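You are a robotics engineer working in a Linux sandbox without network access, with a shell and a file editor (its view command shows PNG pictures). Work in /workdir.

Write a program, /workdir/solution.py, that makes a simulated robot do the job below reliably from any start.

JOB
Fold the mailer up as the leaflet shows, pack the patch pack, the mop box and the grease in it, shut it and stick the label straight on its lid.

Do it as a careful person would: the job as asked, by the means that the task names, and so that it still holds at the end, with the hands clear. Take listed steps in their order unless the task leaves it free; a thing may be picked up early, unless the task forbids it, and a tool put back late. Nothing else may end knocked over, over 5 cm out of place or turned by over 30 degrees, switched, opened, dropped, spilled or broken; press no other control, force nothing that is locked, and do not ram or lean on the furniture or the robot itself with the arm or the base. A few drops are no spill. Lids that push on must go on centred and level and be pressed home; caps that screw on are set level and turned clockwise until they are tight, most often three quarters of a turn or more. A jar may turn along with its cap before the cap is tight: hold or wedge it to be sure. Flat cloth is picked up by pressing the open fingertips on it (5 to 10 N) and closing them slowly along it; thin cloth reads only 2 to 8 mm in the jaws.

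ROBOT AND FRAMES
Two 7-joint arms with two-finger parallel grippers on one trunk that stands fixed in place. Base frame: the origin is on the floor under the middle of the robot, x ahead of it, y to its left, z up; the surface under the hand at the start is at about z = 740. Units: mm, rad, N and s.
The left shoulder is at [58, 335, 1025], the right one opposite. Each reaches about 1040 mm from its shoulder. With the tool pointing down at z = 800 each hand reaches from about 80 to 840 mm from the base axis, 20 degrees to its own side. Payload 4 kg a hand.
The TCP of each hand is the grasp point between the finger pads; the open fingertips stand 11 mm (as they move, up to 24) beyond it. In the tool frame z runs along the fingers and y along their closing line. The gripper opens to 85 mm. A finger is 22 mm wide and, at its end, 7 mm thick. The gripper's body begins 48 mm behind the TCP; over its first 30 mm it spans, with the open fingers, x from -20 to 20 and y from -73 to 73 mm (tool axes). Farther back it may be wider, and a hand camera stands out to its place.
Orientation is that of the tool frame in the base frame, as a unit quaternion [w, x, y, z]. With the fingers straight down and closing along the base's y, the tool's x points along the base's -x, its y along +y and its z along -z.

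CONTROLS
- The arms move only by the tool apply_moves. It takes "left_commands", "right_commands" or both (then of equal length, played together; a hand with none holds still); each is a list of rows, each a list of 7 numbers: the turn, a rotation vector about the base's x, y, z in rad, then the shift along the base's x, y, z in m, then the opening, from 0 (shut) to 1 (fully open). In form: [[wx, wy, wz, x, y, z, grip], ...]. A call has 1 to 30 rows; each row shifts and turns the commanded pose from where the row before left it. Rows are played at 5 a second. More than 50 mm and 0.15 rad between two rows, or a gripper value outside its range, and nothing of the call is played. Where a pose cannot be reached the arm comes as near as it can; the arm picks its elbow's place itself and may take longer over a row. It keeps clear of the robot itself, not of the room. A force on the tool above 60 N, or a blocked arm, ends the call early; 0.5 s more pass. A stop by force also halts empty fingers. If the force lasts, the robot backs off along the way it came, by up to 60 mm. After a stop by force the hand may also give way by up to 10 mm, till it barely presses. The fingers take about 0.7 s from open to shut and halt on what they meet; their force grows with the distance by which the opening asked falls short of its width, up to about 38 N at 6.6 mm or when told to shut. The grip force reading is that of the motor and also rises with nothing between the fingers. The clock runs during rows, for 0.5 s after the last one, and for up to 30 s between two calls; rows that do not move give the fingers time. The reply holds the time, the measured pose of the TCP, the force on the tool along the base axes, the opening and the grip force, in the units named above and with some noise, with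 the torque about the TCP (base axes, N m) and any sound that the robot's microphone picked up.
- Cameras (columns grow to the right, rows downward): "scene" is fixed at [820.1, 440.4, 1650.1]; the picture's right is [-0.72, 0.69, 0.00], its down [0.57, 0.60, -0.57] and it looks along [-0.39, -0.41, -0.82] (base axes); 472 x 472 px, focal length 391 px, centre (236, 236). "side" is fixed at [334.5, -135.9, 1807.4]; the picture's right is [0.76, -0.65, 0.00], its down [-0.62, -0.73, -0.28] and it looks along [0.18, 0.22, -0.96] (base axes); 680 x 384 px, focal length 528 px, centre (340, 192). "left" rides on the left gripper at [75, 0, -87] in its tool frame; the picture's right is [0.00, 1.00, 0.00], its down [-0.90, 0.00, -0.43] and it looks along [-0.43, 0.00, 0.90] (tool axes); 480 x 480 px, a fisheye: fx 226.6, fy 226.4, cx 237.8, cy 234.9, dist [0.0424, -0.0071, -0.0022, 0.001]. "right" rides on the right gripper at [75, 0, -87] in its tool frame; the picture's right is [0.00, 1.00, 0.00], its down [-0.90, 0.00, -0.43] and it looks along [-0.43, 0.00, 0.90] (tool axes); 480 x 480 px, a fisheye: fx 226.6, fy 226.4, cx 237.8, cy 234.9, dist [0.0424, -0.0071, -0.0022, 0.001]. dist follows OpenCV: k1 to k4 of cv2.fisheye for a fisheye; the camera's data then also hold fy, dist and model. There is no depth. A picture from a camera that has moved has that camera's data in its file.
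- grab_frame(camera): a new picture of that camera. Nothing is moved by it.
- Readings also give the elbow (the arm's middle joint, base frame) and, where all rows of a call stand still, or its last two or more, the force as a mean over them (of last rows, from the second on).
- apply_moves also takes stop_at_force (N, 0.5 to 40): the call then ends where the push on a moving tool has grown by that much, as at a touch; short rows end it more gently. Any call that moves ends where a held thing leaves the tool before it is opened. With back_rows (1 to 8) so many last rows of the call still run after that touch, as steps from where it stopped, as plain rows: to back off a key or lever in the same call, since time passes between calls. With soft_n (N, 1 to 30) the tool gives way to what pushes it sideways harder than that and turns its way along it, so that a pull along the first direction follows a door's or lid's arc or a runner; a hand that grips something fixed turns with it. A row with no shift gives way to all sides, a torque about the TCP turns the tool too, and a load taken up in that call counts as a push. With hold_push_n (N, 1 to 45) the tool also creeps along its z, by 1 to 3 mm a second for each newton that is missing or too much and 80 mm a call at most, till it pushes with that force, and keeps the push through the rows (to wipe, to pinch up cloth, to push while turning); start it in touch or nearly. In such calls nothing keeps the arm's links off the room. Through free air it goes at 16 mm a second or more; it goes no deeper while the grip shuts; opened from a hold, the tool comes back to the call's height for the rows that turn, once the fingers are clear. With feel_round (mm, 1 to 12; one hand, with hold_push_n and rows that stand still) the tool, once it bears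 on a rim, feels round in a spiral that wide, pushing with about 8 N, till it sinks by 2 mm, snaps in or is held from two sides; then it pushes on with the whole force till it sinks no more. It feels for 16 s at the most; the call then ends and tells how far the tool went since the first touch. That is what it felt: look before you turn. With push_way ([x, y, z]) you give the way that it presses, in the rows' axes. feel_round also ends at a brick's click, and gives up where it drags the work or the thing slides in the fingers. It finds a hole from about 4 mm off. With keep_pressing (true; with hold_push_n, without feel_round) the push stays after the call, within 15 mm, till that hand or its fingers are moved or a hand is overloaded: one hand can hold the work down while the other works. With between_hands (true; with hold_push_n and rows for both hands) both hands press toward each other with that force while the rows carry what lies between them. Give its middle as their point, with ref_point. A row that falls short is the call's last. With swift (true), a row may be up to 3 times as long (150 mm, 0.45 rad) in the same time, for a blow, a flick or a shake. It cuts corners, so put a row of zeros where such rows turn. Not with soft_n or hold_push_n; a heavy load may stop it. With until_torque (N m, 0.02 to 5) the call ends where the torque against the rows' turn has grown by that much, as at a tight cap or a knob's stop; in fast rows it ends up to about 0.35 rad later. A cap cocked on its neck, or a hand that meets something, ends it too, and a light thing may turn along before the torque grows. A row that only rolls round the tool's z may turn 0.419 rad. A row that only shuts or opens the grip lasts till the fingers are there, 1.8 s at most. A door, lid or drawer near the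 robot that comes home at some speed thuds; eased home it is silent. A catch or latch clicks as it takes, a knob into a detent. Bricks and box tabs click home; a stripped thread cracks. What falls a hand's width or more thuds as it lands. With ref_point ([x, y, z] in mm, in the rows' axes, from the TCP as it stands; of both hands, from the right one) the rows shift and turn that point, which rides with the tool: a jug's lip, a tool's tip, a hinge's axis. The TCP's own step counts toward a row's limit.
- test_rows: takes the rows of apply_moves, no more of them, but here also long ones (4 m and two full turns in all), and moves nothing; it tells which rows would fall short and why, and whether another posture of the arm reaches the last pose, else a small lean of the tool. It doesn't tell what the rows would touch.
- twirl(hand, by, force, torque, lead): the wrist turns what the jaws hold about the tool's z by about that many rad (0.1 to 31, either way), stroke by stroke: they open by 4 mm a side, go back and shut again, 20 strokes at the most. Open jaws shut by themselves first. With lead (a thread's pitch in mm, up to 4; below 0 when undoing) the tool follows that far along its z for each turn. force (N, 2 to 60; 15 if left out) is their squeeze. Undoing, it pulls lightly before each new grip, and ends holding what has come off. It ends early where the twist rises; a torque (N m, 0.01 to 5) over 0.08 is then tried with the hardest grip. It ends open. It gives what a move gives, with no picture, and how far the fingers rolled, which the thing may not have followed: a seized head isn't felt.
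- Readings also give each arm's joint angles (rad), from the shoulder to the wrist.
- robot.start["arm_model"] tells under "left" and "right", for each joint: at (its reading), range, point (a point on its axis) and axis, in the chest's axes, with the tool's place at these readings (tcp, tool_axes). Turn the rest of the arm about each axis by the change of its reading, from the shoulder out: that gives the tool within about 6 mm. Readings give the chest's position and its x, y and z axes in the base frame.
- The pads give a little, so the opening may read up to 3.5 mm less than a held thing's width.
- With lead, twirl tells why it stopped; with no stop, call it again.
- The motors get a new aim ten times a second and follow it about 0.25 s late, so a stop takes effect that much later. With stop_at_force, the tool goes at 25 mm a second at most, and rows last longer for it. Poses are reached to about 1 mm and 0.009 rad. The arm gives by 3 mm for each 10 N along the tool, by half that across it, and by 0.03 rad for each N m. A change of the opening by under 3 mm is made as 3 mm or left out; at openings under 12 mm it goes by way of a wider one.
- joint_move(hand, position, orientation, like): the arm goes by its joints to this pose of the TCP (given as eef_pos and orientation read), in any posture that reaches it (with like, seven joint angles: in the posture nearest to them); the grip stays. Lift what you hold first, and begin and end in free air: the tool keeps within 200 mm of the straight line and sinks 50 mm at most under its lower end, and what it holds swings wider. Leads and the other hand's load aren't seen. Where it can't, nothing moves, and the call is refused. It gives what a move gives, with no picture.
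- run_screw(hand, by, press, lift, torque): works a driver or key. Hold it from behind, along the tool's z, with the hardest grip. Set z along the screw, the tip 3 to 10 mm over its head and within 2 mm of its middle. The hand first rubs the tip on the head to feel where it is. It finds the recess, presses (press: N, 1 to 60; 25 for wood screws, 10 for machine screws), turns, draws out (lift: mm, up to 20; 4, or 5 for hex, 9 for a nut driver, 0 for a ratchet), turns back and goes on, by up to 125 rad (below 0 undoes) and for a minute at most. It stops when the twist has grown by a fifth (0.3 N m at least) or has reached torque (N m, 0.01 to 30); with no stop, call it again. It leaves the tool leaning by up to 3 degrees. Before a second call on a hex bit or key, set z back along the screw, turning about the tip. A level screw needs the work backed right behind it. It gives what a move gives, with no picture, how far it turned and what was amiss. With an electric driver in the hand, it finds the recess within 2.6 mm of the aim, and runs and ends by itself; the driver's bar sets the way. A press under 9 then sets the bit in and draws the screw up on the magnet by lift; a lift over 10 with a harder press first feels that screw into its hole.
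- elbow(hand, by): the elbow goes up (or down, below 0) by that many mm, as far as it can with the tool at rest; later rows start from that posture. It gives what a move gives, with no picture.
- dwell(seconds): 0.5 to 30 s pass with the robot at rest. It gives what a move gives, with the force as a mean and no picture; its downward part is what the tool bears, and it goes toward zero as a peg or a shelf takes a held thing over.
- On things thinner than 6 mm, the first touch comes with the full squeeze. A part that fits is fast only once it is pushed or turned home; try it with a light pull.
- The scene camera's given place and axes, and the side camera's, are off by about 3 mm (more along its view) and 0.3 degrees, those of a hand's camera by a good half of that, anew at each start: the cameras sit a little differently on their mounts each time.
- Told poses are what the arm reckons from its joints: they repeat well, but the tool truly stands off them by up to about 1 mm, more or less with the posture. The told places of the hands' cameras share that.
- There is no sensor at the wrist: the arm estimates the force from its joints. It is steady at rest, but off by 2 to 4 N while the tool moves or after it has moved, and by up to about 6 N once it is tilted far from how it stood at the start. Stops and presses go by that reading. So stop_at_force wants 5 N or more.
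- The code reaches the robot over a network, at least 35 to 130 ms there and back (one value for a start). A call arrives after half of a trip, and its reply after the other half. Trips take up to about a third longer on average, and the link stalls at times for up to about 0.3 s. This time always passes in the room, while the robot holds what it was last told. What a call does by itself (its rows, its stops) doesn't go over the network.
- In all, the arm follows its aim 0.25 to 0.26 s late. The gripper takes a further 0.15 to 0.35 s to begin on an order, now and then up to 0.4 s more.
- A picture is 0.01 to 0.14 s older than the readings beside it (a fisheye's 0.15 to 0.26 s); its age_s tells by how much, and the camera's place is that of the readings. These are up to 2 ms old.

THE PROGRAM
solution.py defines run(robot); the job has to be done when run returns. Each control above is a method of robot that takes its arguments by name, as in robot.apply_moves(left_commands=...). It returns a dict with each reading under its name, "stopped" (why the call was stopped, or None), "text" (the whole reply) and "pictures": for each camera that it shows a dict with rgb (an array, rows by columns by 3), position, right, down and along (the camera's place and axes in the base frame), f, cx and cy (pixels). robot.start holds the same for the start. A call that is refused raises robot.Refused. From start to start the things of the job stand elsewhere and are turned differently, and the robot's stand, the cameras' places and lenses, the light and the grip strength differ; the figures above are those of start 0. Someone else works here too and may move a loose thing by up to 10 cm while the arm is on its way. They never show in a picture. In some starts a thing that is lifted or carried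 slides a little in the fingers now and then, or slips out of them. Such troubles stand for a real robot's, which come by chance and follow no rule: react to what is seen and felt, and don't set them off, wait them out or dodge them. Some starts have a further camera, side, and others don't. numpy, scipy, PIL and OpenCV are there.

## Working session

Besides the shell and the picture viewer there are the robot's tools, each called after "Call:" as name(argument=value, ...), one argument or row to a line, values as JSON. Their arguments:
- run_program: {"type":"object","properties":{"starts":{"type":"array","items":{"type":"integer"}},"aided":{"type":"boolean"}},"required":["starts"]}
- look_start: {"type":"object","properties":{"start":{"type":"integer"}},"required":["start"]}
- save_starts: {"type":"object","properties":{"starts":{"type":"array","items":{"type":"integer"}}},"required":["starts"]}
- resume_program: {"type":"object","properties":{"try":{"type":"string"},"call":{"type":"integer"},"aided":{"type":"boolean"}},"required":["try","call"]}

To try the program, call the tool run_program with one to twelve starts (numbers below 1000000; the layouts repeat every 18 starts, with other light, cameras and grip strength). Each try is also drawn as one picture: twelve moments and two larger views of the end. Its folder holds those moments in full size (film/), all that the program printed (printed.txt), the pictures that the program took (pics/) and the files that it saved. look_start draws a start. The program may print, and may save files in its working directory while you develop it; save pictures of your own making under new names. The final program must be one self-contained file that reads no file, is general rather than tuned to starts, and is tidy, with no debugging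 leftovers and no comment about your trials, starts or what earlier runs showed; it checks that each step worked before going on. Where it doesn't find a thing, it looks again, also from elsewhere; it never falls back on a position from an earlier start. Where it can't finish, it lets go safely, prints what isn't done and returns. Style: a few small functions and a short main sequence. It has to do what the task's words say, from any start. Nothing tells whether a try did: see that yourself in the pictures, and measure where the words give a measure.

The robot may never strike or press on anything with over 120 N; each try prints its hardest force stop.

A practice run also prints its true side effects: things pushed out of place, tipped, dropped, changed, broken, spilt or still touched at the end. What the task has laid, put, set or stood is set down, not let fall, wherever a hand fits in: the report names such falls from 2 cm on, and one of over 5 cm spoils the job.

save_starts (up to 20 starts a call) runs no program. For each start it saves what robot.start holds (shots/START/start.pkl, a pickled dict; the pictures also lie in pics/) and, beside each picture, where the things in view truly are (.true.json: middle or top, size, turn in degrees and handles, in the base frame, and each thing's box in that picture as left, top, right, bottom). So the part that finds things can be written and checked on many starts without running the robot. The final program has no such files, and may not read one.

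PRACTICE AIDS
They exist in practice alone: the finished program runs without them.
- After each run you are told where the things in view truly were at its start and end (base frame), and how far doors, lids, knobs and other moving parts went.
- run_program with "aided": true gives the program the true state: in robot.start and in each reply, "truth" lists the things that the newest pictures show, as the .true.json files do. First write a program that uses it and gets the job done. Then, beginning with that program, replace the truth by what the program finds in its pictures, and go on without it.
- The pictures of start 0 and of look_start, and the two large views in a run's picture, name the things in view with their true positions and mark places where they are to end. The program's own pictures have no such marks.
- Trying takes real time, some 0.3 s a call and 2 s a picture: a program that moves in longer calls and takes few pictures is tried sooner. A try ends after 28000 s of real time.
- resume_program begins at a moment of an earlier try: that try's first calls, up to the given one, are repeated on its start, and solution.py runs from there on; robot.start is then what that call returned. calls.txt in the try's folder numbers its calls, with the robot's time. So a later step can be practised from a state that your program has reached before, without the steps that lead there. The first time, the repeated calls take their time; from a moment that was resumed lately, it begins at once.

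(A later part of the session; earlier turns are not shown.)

Call:
run_program(
  starts=[21,22,27,31,19,32],
)

```text
start 21: the program ran to its end; ended at 36 s after 10 calls; force stops 0; side effects: none; picture: runs/036_start21/film.png
truly, at the start (base frame, mm): mailer middle [700.0, 22.0, 741.0], turned 108.0 degrees; patch pack middle [473.0, 372.0, 749.0], turned 90.0 degrees; mailer inside top [696.0, 20.0, 743.0], turned 108.0 degrees; mop box middle [494.0, 198.0, 748.0], turned 158.0 degrees; grease middle [508.0, -207.0, 750.0], turned 6.0 degrees; label middle [618.0, -292.0, 816.0], turned -97.0 degrees; mailer tuck flap middle [462.0, -55.0, 741.0], turned to -0.0 degrees (shut 90.0, open 0.0); mailer left lid wing middle [571.0, -134.0, 741.0], turned to 0.0 degrees (shut 90.0, open 0.0); mailer lid middle [539.0, -30.0, 741.0], turned to -0.0 degrees (shut 90.0, open 0.0); mailer right inner wall middle [641.0, 204.0, 741.0], turned to 0.0 degrees (shut 90.0, open 0.0); mailer right back ear middle [583.0, 110.0, 741.0], turned to 0.0 degrees (shut 90.0, open 0.0); mailer right lid wing middle [505.0, 73.0, 741.0], turned to 0.0 degrees (shut 90.0, open 0.0); mailer right wall top middle [651.0, 174.0, 741.0], turned to 0.0 degrees (shut 90.0, open 0.0); pitted paddle middle [515.0, 525.0, 778.0], turned -90.0 degrees; mailer right outer wall middle [661.0, 143.0, 741.0], turned to -0.0 degrees (shut 90.0, open 0.0); mailer left back ear middle [656.0, -118.0, 741.0], turned to 0.0 degrees (shut 90.0, open 0.0)
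truly, at the end (base frame, mm): mailer middle [700.0, 22.0, 741.0], turned 108.0 degrees; patch pack middle [473.0, 372.0, 749.0], turned 90.0 degrees; mailer inside top [696.0, 20.0, 743.0], turned 108.0 degrees; mop box middle [494.0, 198.0, 748.0], turned 158.0 degrees; grease middle [508.0, -207.0, 750.0], turned 6.0 degrees; label middle [618.0, -292.0, 816.0], turned -97.0 degrees; mailer left lid wing middle [571.0, -134.0, 741.0], turned to 0.0 degrees (shut 90.0, open 0.0); label feeder middle [671.0, -298.0, 777.0], turned -97.0 degrees; mailer right inner wall middle [641.0, 204.0, 741.0], turned to 0.0 degrees (shut 90.0, open 0.0); mailer right back ear middle [583.0, 110.0, 741.0], turned to 0.0 degrees (shut 90.0, open 0.0); mailer right lid wing middle [505.0, 73.0, 741.0], turned to 0.0 degrees (shut 90.0, open 0.0); mailer right wall top middle [651.0, 174.0, 741.0], turned to 0.0 degrees (shut 90.0, open 0.0); mailer tuck flap middle [462.0, -55.0, 741.0], turned to -0.0 degrees (shut 90.0, open 0.0); mailer right outer wall middle [661.0, 143.0, 741.0], turned to -0.0 degrees (shut 90.0, open 0.0); mailer left back ear middle [656.0, -118.0, 741.0], turned to 0.0 degrees (shut 90.0, open 0.0); mailer lid middle [539.0, -30.0, 741.0], turned to -0.0 degrees (shut 90.0, open 0.0)
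truly, parts that move: mailer tuck flap turns from 90 (shut) to 0 (open) degrees: -0 at the start, -0 to -0 on the way, -0 at the end; mailer left lid wing turns from 90 (shut) to 0 (open) degrees: 0 at the start, 0 to 0 on the way, 0 at the end; mailer lid turns from 90 (shut) to 0 (open) degrees: -0 at the start, -0 to -0 on the way, -0 at the end; mailer right inner wall turns from 90 (shut) to 0 (open) degrees: 0 at the start, 0 to 0 on the way, 0 at the end; mailer right back ear turns from 90 (shut) to 0 (open) degrees: 0 at the start, 0 to 0 on the way, 0 at the end; mailer right lid wing turns from 90 (shut) to 0 (open) degrees: 0 at the start, 0 to 0 on the way, 0 at the end; mailer right wall top turns from 90 (shut) to 0 (open) degrees: 0 at the start, 0 to 0 on the way, 0 at the end; mailer right outer wall turns from 90 (shut) to 0 (open) degrees: -0 at the start, -0 to -0 on the way, -0 at the end
[[-0.0, 0.37, -0.33, 1.41, 0.12, 1.38, -0.33], [-0.01, 0.37, -0.34, 1.4, 0.12, 1.39, -0.33]] 19.8

start 22: the program ran to its end; ended at 37 s after 10 calls; force stops 0; side effects: none; picture: runs/036_start22/film.png
truly, at the start (base frame, mm): mailer middle [433.0, 39.0, 741.0], turned -113.0 degrees; patch pack middle [564.0, 335.0, 749.0], turned -40.0 degrees; mailer inside top [437.0, 38.0, 743.0], turned -113.0 degrees; mop box middle [450.0, 368.0, 748.0], turned 4.0 degrees; grease middle [465.0, -180.0, 750.0], turned -40.0 degrees; label middle [463.0, -292.0, 816.0], turned -123.0 degrees; mailer left inner wall middle [509.0, 215.0, 741.0], turned to 0.0 degrees (shut 90.0, open 0.0); mailer left wall top middle [496.0, 186.0, 741.0], turned to 0.0 degrees (shut 90.0, open 0.0); mailer left outer wall middle [483.0, 157.0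, 741.0], turned to -0.0 degrees (shut 90.0, open 0.0); mailer left front ear middle [403.0, 183.0, 741.0], turned to -0.0 degrees (shut 90.0, open 0.0); mailer right back ear middle [463.0, -104.0, 741.0], turned to 0.0 degrees (shut 90.0, open 0.0); mailer right inner wall middle [357.0, -136.0, 741.0], turned to 0.0 degrees (shut 90.0, open 0.0); mailer right wall top middle [370.0, -107.0, 741.0], turned to 0.0 degrees (shut 90.0, open 0.0); label feeder middle [507.0, -321.0, 777.0], turned -123.0 degrees; mailer left back ear middle [558.0, 116.0, 741.0], turned to 0.0 degrees (shut 90.0, open 0.0); mailer right outer wall middle [382.0, -78.0, 741.0], turned to -0.0 degrees (shut 90.0, open 0.0)
truly, at the end (base frame, mm): mailer middle [433.0, 39.0, 741.0], turned -113.0 degrees; patch pack middle [564.0, 335.0, 749.0], turned -40.0 degrees; mailer inside top [437.0, 38.0, 743.0], turned -113.0 degrees; mop box middle [450.0, 368.0, 748.0], turned 4.0 degrees; grease middle [465.0, -180.0, 750.0], turned -40.0 degrees; label middle [463.0, -292.0, 816.0], turned -123.0 degrees; label feeder middle [507.0, -321.0, 777.0], turned -123.0 degrees; mailer left inner wall middle [509.0, 215.0, 741.0], turned to 0.0 degrees (shut 90.0, open 0.0); mailer left wall top middle [496.0, 186.0, 741.0], turned to 0.0 degrees (shut 90.0, open 0.0); mailer left outer wall middle [483.0, 157.0, 741.0], turned to -0.0 degrees (shut 90.0, open 0.0); mailer left front ear middle [403.0, 183.0, 741.0], turned to -0.0 degrees (shut 90.0, open 0.0); mailer right lid wing middle [546.0, -127.0, 741.0], turned to 0.0 degrees (shut 90.0, open 0.0); mailer left back ear middle [558.0, 116.0, 741.0], turned to 0.0 degrees (shut 90.0, open 0.0); mailer right back ear middle [463.0, -104.0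, 741.0], turned to 0.0 degrees (shut 90.0, open 0.0); mailer right inner wall middle [357.0, -136.0, 741.0], turned to 0.0 degrees (shut 90.0, open 0.0); mailer right wall top middle [370.0, -107.0, 741.0], turned to 0.0 degrees (shut 90.0, open 0.0)
truly, parts that move: mailer left inner wall turns from 90 (shut) to 0 (open) degrees: 0 at the start, 0 to 0 on the way, 0 at the end; mailer left wall top turns from 90 (shut) to 0 (open) degrees: 0 at the start, 0 to 0 on the way, 0 at the end; mailer left outer wall turns from 90 (shut) to 0 (open) degrees: -0 at the start, -0 to -0 on the way, -0 at the end; mailer left front ear turns from 90 (shut) to 0 (open) degrees: -0 at the start, -0 to -0 on the way, -0 at the end; mailer right back ear turns from 90 (shut) to 0 (open) degrees: 0 at the start, 0 to 0 on the way, 0 at the end; mailer right inner wall turns from 90 (shut) to 0 (open) degrees: 0 at the start, 0 to 0 on the way, 0 at the end; mailer right wall top turns from 90 (shut) to 0 (open) degrees: 0 at the start, 0 to 0 on the way, 0 at the end; mailer left back ear turns from 90 (shut) to 0 (open) degrees: 0 at the start, 0 to 0 on the way, 0 at the end
[[-0.01, 0.37, -0.33, 1.41, 0.12, 1.38, -0.33], [-0.01, 0.37, -0.34, 1.41, 0.12, 1.38, -0.33]] 19.8

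start 27: the program ran to its end; ended at 35 s after 10 calls; force stops 0; side effects: none; picture: runs/036_start27/film.png
truly, at the start (base frame, mm): mailer middle [416.0, -9.0, 741.0], turned -94.0 degrees; patch pack middle [390.0, 305.0, 749.0], turned -128.0 degrees; mailer inside top [420.0, -9.0, 743.0], turned -94.0 degrees; mop box middle [498.0, 259.0, 748.0], turned 5.0 degrees; grease middle [548.0, -261.0, 750.0], turned 65.0 degrees; label middle [421.0, -470.0, 816.0], turned -54.0 degrees; mailer left back ear middle [507.0, 105.0, 741.0], turned to 0.0 degrees (shut 90.0, open 0.0); mailer left inner wall middle [428.0, 182.0, 741.0], turned to 0.0 degrees (shut 90.0, open 0.0); mailer left wall top middle [426.0, 151.0, 741.0], turned to 0.0 degrees (shut 90.0, open 0.0); mailer left outer wall middle [424.0, 118.0, 741.0], turned to -0.0 degrees (shut 90.0, open 0.0); mailer right back ear middle [492.0, -134.0, 741.0], turned to 0.0 degrees (shut 90.0, open 0.0); mailer left lid wing middle [593.0, 88.0, 741.0], turned to 0.0 degrees (shut 90.0, open 0.0); mailer right inner wall middle [404.0, -200.0, 741.0], turned to 0.0 degrees (shut 90.0, open 0.0); mailer right wall top middle [406.0, -169.0, 741.0], turned to 0.0 degrees (shut 90.0, open 0.0); mailer right lid wing middle [579.0, -128.0, 741.0], turned to 0.0 degrees (shut 90.0, open 0.0); mailer right outer wall middle [408.0, -136.0, 741.0], turned to -0.0 degrees (shut 90.0, open 0.0)
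truly, at the end (base frame, mm): mailer middle [416.0, -9.0, 741.0], turned -94.0 degrees; patch pack middle [390.0, 305.0, 749.0], turned -128.0 degrees; mailer inside top [420.0, -9.0, 743.0], turned -94.0 degrees; mop box middle [498.0, 259.0, 748.0], turned 5.0 degrees; grease middle [548.0, -261.0, 750.0], turned 65.0 degrees; label middle [421.0, -470.0, 816.0], turned -54.0 degrees; mailer left inner wall middle [428.0, 182.0, 741.0], turned to 0.0 degrees (shut 90.0, open 0.0); mailer right back ear middle [492.0, -134.0, 741.0], turned to 0.0 degrees (shut 90.0, open 0.0); mailer right inner wall middle [404.0, -200.0, 741.0], turned to 0.0 degrees (shut 90.0, open 0.0); mailer left wall top middle [426.0, 151.0, 741.0], turned to 0.0 degrees (shut 90.0, open 0.0); mailer right wall top middle [406.0, -169.0, 741.0], turned to 0.0 degrees (shut 90.0, open 0.0); mailer left back ear middle [507.0, 105.0, 741.0], turned to 0.0 degrees (shut 90.0, open 0.0); mailer right lid wing middle [579.0, -128.0, 741.0], turned to 0.0 degrees (shut 90.0, open 0.0); mailer right outer wall middle [408.0, -136.0, 741.0], turned to -0.0 degrees (shut 90.0, open 0.0); mailer left outer wall middle [424.0, 118.0, 741.0], turned to -0.0 degrees (shut 90.0, open 0.0); label feeder middle [463.0, -439.0, 777.0], turned -54.0 degrees
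truly, parts that move: mailer left back ear turns from 90 (shut) to 0 (open) degrees: 0 at the start, 0 to 0 on the way, 0 at the end; mailer left inner wall turns from 90 (shut) to 0 (open) degrees: 0 at the start, 0 to 0 on the way, 0 at the end; mailer left wall top turns from 90 (shut) to 0 (open) degrees: 0 at the start, 0 to 0 on the way, 0 at the end; mailer left outer wall turns from 90 (shut) to 0 (open) degrees: -0 at the start, -0 to -0 on the way, -0 at the end; mailer right back ear turns from 90 (shut) to 0 (open) degrees: 0 at the start, 0 to 0 on the way, 0 at the end; mailer left lid wing turns from 90 (shut) to 0 (open) degrees: 0 at the start, 0 to 0 on the way, 0 at the end; mailer right inner wall turns from 90 (shut) to 0 (open) degrees: 0 at the start, 0 to 0 on the way, 0 at the end; mailer right wall top turns from 90 (shut) to 0 (open) degrees: 0 at the start, 0 to 0 on the way, 0 at the end
[[0.0, 0.37, -0.33, 1.4, 0.12, 1.39, -0.33], [-0.0, 0.37, -0.33, 1.4, 0.12, 1.39, -0.33]] 18.9

start 31: the program ran to its end; ended at 35 s after 10 calls; force stops 0; side effects: none; picture: runs/036_start31/film.png
truly, at the start (base frame, mm): mailer middle [510.0, -127.0, 741.0], turned -18.0 degrees; patch pack middle [358.0, 309.0, 749.0], turned 92.0 degrees; mailer inside top [511.0, -123.0, 743.0], turned -18.0 degrees; mop box middle [587.0, 254.0, 748.0], turned -108.0 degrees; grease middle [381.0, -433.0, 750.0], turned -149.0 degrees; label middle [533.0, -400.0, 816.0], turned -90.0 degrees; mailer front wall middle [483.0, -208.0, 741.0], turned to 0.0 degrees (shut 90.0, open 0.0); label feeder middle [586.0, -400.0, 777.0], turned -90.0 degrees; mailer right front ear middle [598.0, -244.0, 741.0], turned to -0.0 degrees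 (shut 90.0, open 0.0); mailer left front ear middle [370.0, -169.0, 741.0], turned to -0.0 degrees (shut 90.0, open 0.0); mailer left lid wing middle [460.0, 69.0, 741.0], turned to 0.0 degrees (shut 90.0, open 0.0); mailer left back ear middle [422.0, -9.0, 741.0], turned to 0.0 degrees (shut 90.0, open 0.0); mailer lid middle [563.0, 34.0, 741.0], turned to -0.0 degrees (shut 90.0, open 0.0); mailer right outer wall middle [631.0, -167.0, 741.0], turned to -0.0 degrees (shut 90.0, open 0.0); mailer tuck flap middle [588.0, 110.0, 741.0], turned to -0.0 degrees (shut 90.0, open 0.0); mailer back wall middle [537.0, -45.0, 741.0], turned to -0.0 degrees (shut 90.0, open 0.0)
truly, at the end (base frame, mm): mailer middle [510.0, -127.0, 741.0], turned -18.0 degrees; patch pack middle [358.0, 309.0, 749.0], turned 92.0 degrees; mailer inside top [511.0, -123.0, 743.0], turned -18.0 degrees; mop box middle [587.0, 254.0, 748.0], turned -108.0 degrees; grease middle [381.0, -433.0, 750.0], turned -149.0 degrees; label middle [533.0, -400.0, 816.0], turned -90.0 degrees; mailer front wall middle [483.0, -208.0, 741.0], turned to 0.0 degrees (shut 90.0, open 0.0); mailer right front ear middle [598.0, -244.0, 741.0], turned to -0.0 degrees (shut 90.0, open 0.0); label feeder middle [586.0, -400.0, 777.0], turned -90.0 degrees; mailer left front ear middle [370.0, -169.0, 741.0], turned to -0.0 degrees (shut 90.0, open 0.0); mailer right outer wall middle [631.0, -167.0, 741.0], turned to -0.0 degrees (shut 90.0, open 0.0); mailer tuck flap middle [588.0, 110.0, 741.0], turned to -0.0 degrees (shut 90.0, open 0.0); mailer left lid wing middle [460.0, 69.0, 741.0], turned to 0.0 degrees (shut 90.0, open 0.0); pitted paddle middle [415.0, 425.0, 778.0], turned -90.0 degrees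; mailer right wall top middle [662.0, -177.0, 741.0], turned to 0.0 degrees (shut 90.0, open 0.0); mailer left outer wall middle [389.0, -87.0, 741.0], turned to -0.0 degrees (shut 90.0, open 0.0)
truly, parts that move: mailer front wall turns from 90 (shut) to 0 (open) degrees: 0 at the start, 0 to 0 on the way, 0 at the end; mailer right front ear turns from 90 (shut) to 0 (open) degrees: -0 at the start, -0 to -0 on the way, -0 at the end; mailer left front ear turns from 90 (shut) to 0 (open) degrees: -0 at the start, -0 to -0 on the way, -0 at the end; mailer left lid wing turns from 90 (shut) to 0 (open) degrees: 0 at the start, 0 to 0 on the way, 0 at the end; mailer left back ear turns from 90 (shut) to 0 (open) degrees: 0 at the start, 0 to 0 on the way, 0 at the end; mailer lid turns from 90 (shut) to 0 (open) degrees: -0 at the start, -0 to -0 on the way, -0 at the end; mailer right outer wall turns from 90 (shut) to 0 (open) degrees: -0 at the start, -0 to -0 on the way, -0 at the end; mailer tuck flap turns from 90 (shut) to 0 (open) degrees: -0 at the start, -0 to -0 on the way, -0 at the end
[[-0.02, 0.37, -0.35, 1.41, 0.13, 1.38, -0.33], [-0.04, 0.38, -0.4, 1.4, 0.15, 1.39, -0.35]] 18.3

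start 19: the program ran to its end; ended at 36 s after 10 calls; force stops 0; side effects: none; picture: runs/036_start19/film.png
truly, at the start (base frame, mm): mailer middle [436.0, -46.0, 741.0], turned -106.0 degrees; patch pack middle [397.0, 239.0, 749.0], turned -6.0 degrees; mailer inside top [440.0, -47.0, 743.0], turned -106.0 degrees; mop box middle [505.0, 311.0, 748.0], turned -136.0 degrees; grease middle [664.0, -246.0, 750.0], turned -162.0 degrees; label middle [569.0, -370.0, 816.0], turned -105.0 degrees; mailer right outer wall middle [402.0, -168.0, 741.0], turned to -0.0 degrees (shut 90.0, open 0.0); mailer right wall top middle [393.0, -200.0, 741.0], turned to 0.0 degrees (shut 90.0, open 0.0); mailer right inner wall middle [384.0, -230.0, 741.0], turned to 0.0 degrees (shut 90.0, open 0.0); mailer right back ear middle [485.0, -184.0, 741.0], turned to 0.0 degrees (shut 90.0, open 0.0); mailer left wall top middle [480.0, 108.0, 741.0], turned to 0.0 degrees (shut 90.0, open 0.0); mailer left outer wall middle [471.0, 77.0, 741.0], turned to -0.0 degrees (shut 90.0, open 0.0); mailer left inner wall middle [489.0, 139.0, 741.0], turned to 0.0 degrees (shut 90.0, open 0.0); mailer left front ear middle [388.0, 92.0, 741.0], turned to -0.0 degrees (shut 90.0, open 0.0); mailer right front ear middle [323.0, -138.0, 741.0], turned to -0.0 degrees (shut 90.0, open 0.0); mailer left back ear middle [550.0, 46.0, 741.0], turned to 0.0 degrees (shut 90.0, open 0.0)
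truly, at the end (base frame, mm): mailer middle [436.0, -46.0, 741.0], turned -106.0 degrees; patch pack middle [397.0, 239.0, 749.0], turned -6.0 degrees; mailer inside top [440.0, -47.0, 743.0], turned -106.0 degrees; mop box middle [505.0, 311.0, 748.0], turned -136.0 degrees; grease middle [664.0, -246.0, 750.0], turned -162.0 degrees; label middle [569.0, -370.0, 816.0], turned -105.0 degrees; mailer right back ear middle [485.0, -184.0, 741.0], turned to 0.0 degrees (shut 90.0, open 0.0); mailer right lid wing middle [571.0, -196.0, 741.0], turned to 0.0 degrees (shut 90.0, open 0.0); mailer left inner wall middle [489.0, 139.0, 741.0], turned to 0.0 degrees (shut 90.0, open 0.0); mailer right wall top middle [393.0, -200.0, 741.0], turned to 0.0 degrees (shut 90.0, open 0.0); mailer right inner wall middle [384.0, -230.0, 741.0], turned to 0.0 degrees (shut 90.0, open 0.0); mailer right outer wall middle [402.0, -168.0, 741.0], turned to -0.0 degrees (shut 90.0, open 0.0); mailer left wall top middle [480.0, 108.0, 741.0], turned to 0.0 degrees (shut 90.0, open 0.0); label feeder middle [620.0, -383.0, 777.0], turned -105.0 degrees; mailer left outer wall middle [471.0, 77.0, 741.0], turned to -0.0 degrees (shut 90.0, open 0.0); mailer back wall middle [519.0, -69.0, 741.0], turned to -0.0 degrees (shut 90.0, open 0.0)
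truly, parts that move: mailer right outer wall turns from 90 (shut) to 0 (open) degrees: -0 at the start, -0 to -0 on the way, -0 at the end; mailer right wall top turns from 90 (shut) to 0 (open) degrees: 0 at the start, 0 to 0 on the way, 0 at the end; mailer right inner wall turns from 90 (shut) to 0 (open) degrees: 0 at the start, 0 to 0 on the way, 0 at the end; mailer right back ear turns from 90 (shut) to 0 (open) degrees: 0 at the start, 0 to 0 on the way, 0 at the end; mailer left wall top turns from 90 (shut) to 0 (open) degrees: 0 at the start, 0 to 0 on the way, 0 at the end; mailer left outer wall turns from 90 (shut) to 0 (open) degrees: -0 at the start, -0 to -0 on the way, -0 at the end; mailer left inner wall turns from 90 (shut) to 0 (open) degrees: 0 at the start, 0 to 0 on the way, 0 at the end; mailer left front ear turns from 90 (shut) to 0 (open) degrees: -0 at the start, -0 to -0 on the way, -0 at the end
[[-0.01, 0.37, -0.34, 1.41, 0.13, 1.38, -0.33], [-0.01, 0.37, -0.34, 1.41, 0.12, 1.38, -0.32]] 18.9

start 32: the program ran to its end; ended at 36 s after 10 calls; force stops 0; side effects: none; picture: runs/036_start32/film.png
truly, at the start (base frame, mm): mailer middle [487.0, -108.0, 741.0], turned -93.0 degrees; patch pack middle [559.0, 220.0, 749.0], turned -3.0 degrees; mailer inside top [491.0, -108.0, 743.0], turned -93.0 degrees; mop box middle [706.0, 82.0, 748.0], turned -21.0 degrees; grease middle [472.0, -456.0, 750.0], turned -100.0 degrees; label middle [614.0, -341.0, 816.0], turned -93.0 degrees; mailer right inner wall middle [476.0, -299.0, 741.0], turned to 0.0 degrees (shut 90.0, open 0.0); mailer right wall top middle [478.0, -267.0, 741.0], turned to 0.0 degrees (shut 90.0, open 0.0); mailer right outer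 wall middle [480.0, -235.0, 741.0], turned to -0.0 degrees (shut 90.0, open 0.0); mailer right front ear middle [396.0, -222.0, 741.0], turned to -0.0 degrees (shut 90.0, open 0.0); mailer right back ear middle [564.0, -232.0, 741.0], turned to 0.0 degrees (shut 90.0, open 0.0); mailer left wall top middle [497.0, 52.0, 741.0], turned to 0.0 degrees (shut 90.0, open 0.0); mailer left inner wall middle [499.0, 84.0, 741.0], turned to 0.0 degrees (shut 90.0, open 0.0); mailer left outer wall middle [495.0, 20.0, 741.0], turned to -0.0 degrees (shut 90.0, open 0.0); mailer left front ear middle [410.0, 17.0, 741.0], turned to -0.0 degrees (shut 90.0, open 0.0); label feeder middle [667.0, -343.0, 777.0], turned -93.0 degrees
truly, at the end (base frame, mm): mailer middle [487.0, -108.0, 741.0], turned -93.0 degrees; patch pack middle [559.0, 220.0, 749.0], turned -3.0 degrees; mailer inside top [491.0, -108.0, 743.0], turned -93.0 degrees; mop box middle [706.0, 82.0, 748.0], turned -21.0 degrees; grease middle [472.0, -456.0, 750.0], turned -100.0 degrees; label middle [614.0, -341.0, 816.0], turned -93.0 degrees; mailer right outer wall middle [480.0, -235.0, 741.0], turned to -0.0 degrees (shut 90.0, open 0.0); mailer right wall top middle [478.0, -267.0, 741.0], turned to 0.0 degrees (shut 90.0, open 0.0); mailer right back ear middle [564.0, -232.0, 741.0], turned to 0.0 degrees (shut 90.0, open 0.0); mailer right inner wall middle [476.0, -299.0, 741.0], turned to 0.0 degrees (shut 90.0, open 0.0); pitted paddle middle [515.0, 375.0, 778.0], turned -90.0 degrees; mailer right front ear middle [396.0, -222.0, 741.0], turned to -0.0 degrees (shut 90.0, open 0.0); mailer back wall middle [573.0, -113.0, 741.0], turned to -0.0 degrees (shut 90.0, open 0.0); mailer left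 inner wall middle [499.0, 84.0, 741.0], turned to 0.0 degrees (shut 90.0, open 0.0); mailer right lid wing middle [651.0, -226.0, 741.0], turned to 0.0 degrees (shut 90.0, open 0.0); label feeder middle [667.0, -343.0, 777.0], turned -93.0 degrees
truly, parts that move: mailer right inner wall turns from 90 (shut) to 0 (open) degrees: 0 at the start, 0 to 0 on the way, 0 at the end; mailer right wall top turns from 90 (shut) to 0 (open) degrees: 0 at the start, 0 to 0 on the way, 0 at the end; mailer right outer wall turns from 90 (shut) to 0 (open) degrees: -0 at the start, -0 to -0 on the way, -0 at the end; mailer right front ear turns from 90 (shut) to 0 (open) degrees: -0 at the start, -0 to -0 on the way, -0 at the end; mailer right back ear turns from 90 (shut) to 0 (open) degrees: 0 at the start, 0 to 0 on the way, 0 at the end; mailer left wall top turns from 90 (shut) to 0 (open) degrees: 0 at the start, 0 to 0 on the way, 0 at the end; mailer left inner wall turns from 90 (shut) to 0 (open) degrees: 0 at the start, 0 to 0 on the way, 0 at the end; mailer left outer wall turns from 90 (shut) to 0 (open) degrees: -0 at the start, -0 to -0 on the way, -0 at the end
[[-0.01, 0.37, -0.34, 1.41, 0.12, 1.39, -0.33], [-0.03, 0.37, -0.37, 1.41, 0.14, 1.38, -0.34]] 18.8
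```

```bash
cd /workdir; ls runs | tail -6; ls runs/036*/pics
```

```text
036_start19
036_start21
036_start22
036_start27
036_start31
036_start32
runs/036_start19/pics:
000_left.json
000_left.png
000_right.json
000_right.png
000_scene.json
000_scene.png
000_side.json
000_side.png
006_left.json
006_left.png
007_right.json
007_right.png
013_left.json
013_left.png
014_right.json
014_right.png

runs/036_start21/pics:
000_left.json
000_left.png
000_right.json
000_right.png
000_scene.json
000_scene.png
000_side.json
000_side.png
006_left.json
006_left.png
007_right.json
007_right.png
013_left.json
013_left.png
014_right.json
014_right.png

runs/036_start22/pics:
000_left.json
000_left.png
000_right.json
000_right.png
000_scene.json
000_scene.png
000_side.json
000_side.png
006_left.json
006_left.png
007_right.json
007_right.png
013_left.json
013_left.png
014_right.json
014_right.png

runs/036_start27/pics:
000_left.json
000_left.png
000_right.json
000_right.png
000_scene.json
000_scene.png
000_side.json
000_side.png
006_left.json
006_left.png
007_right.json
007_right.png
013_left.json
013_left.png
014_right.json
014_right.png

runs/036_start31/pics:
000_left.json
000_left.png
000_right.json
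000_right.png
000_scene.json
000_scene.png
000_side.json
000_side.png
006_left.json
006_left.png
007_right.json
007_right.png
013_left.json
013_left.png
014_right.json
014_right.png

runs/036_start32/pics:
000_left.json
000_left.png
000_right.json
000_right.png
000_scene.json
000_scene.png
000_side.json
000_side.png
006_left.json
006_left.png
007_right.json
007_right.png
013_left.json
013_left.png
014_right.json
014_right.png
```

```bash
cd /workdir && python3 - <<'E'
import cv2,numpy as np
rows=[np.hstack([cv2.imread(f'runs/036_start{s}/pics/{n}.png') for n in('006_left','007_right','013_left','014_right')]) for s in(21,27,32)]
cv2.imwrite('tmp/a.png',np.vstack(rows))
E
cat runs/036_start21/pics/006_left.json
```

```text
{"position": [575.5, 228.7, 1138.7], "right": [-0.0017, -1.0, 0.0001], "down": [-0.9023, 0.0016, 0.4312], "along": [-0.4312, 0.0007, -0.9023], "f": 226.6, "cx": 237.8, "cy": 234.9, "fy": 226.4, "dist": [0.0424, -0.0071, -0.0022, 0.001], "model": "fisheye", "age_s": 0.169}
```

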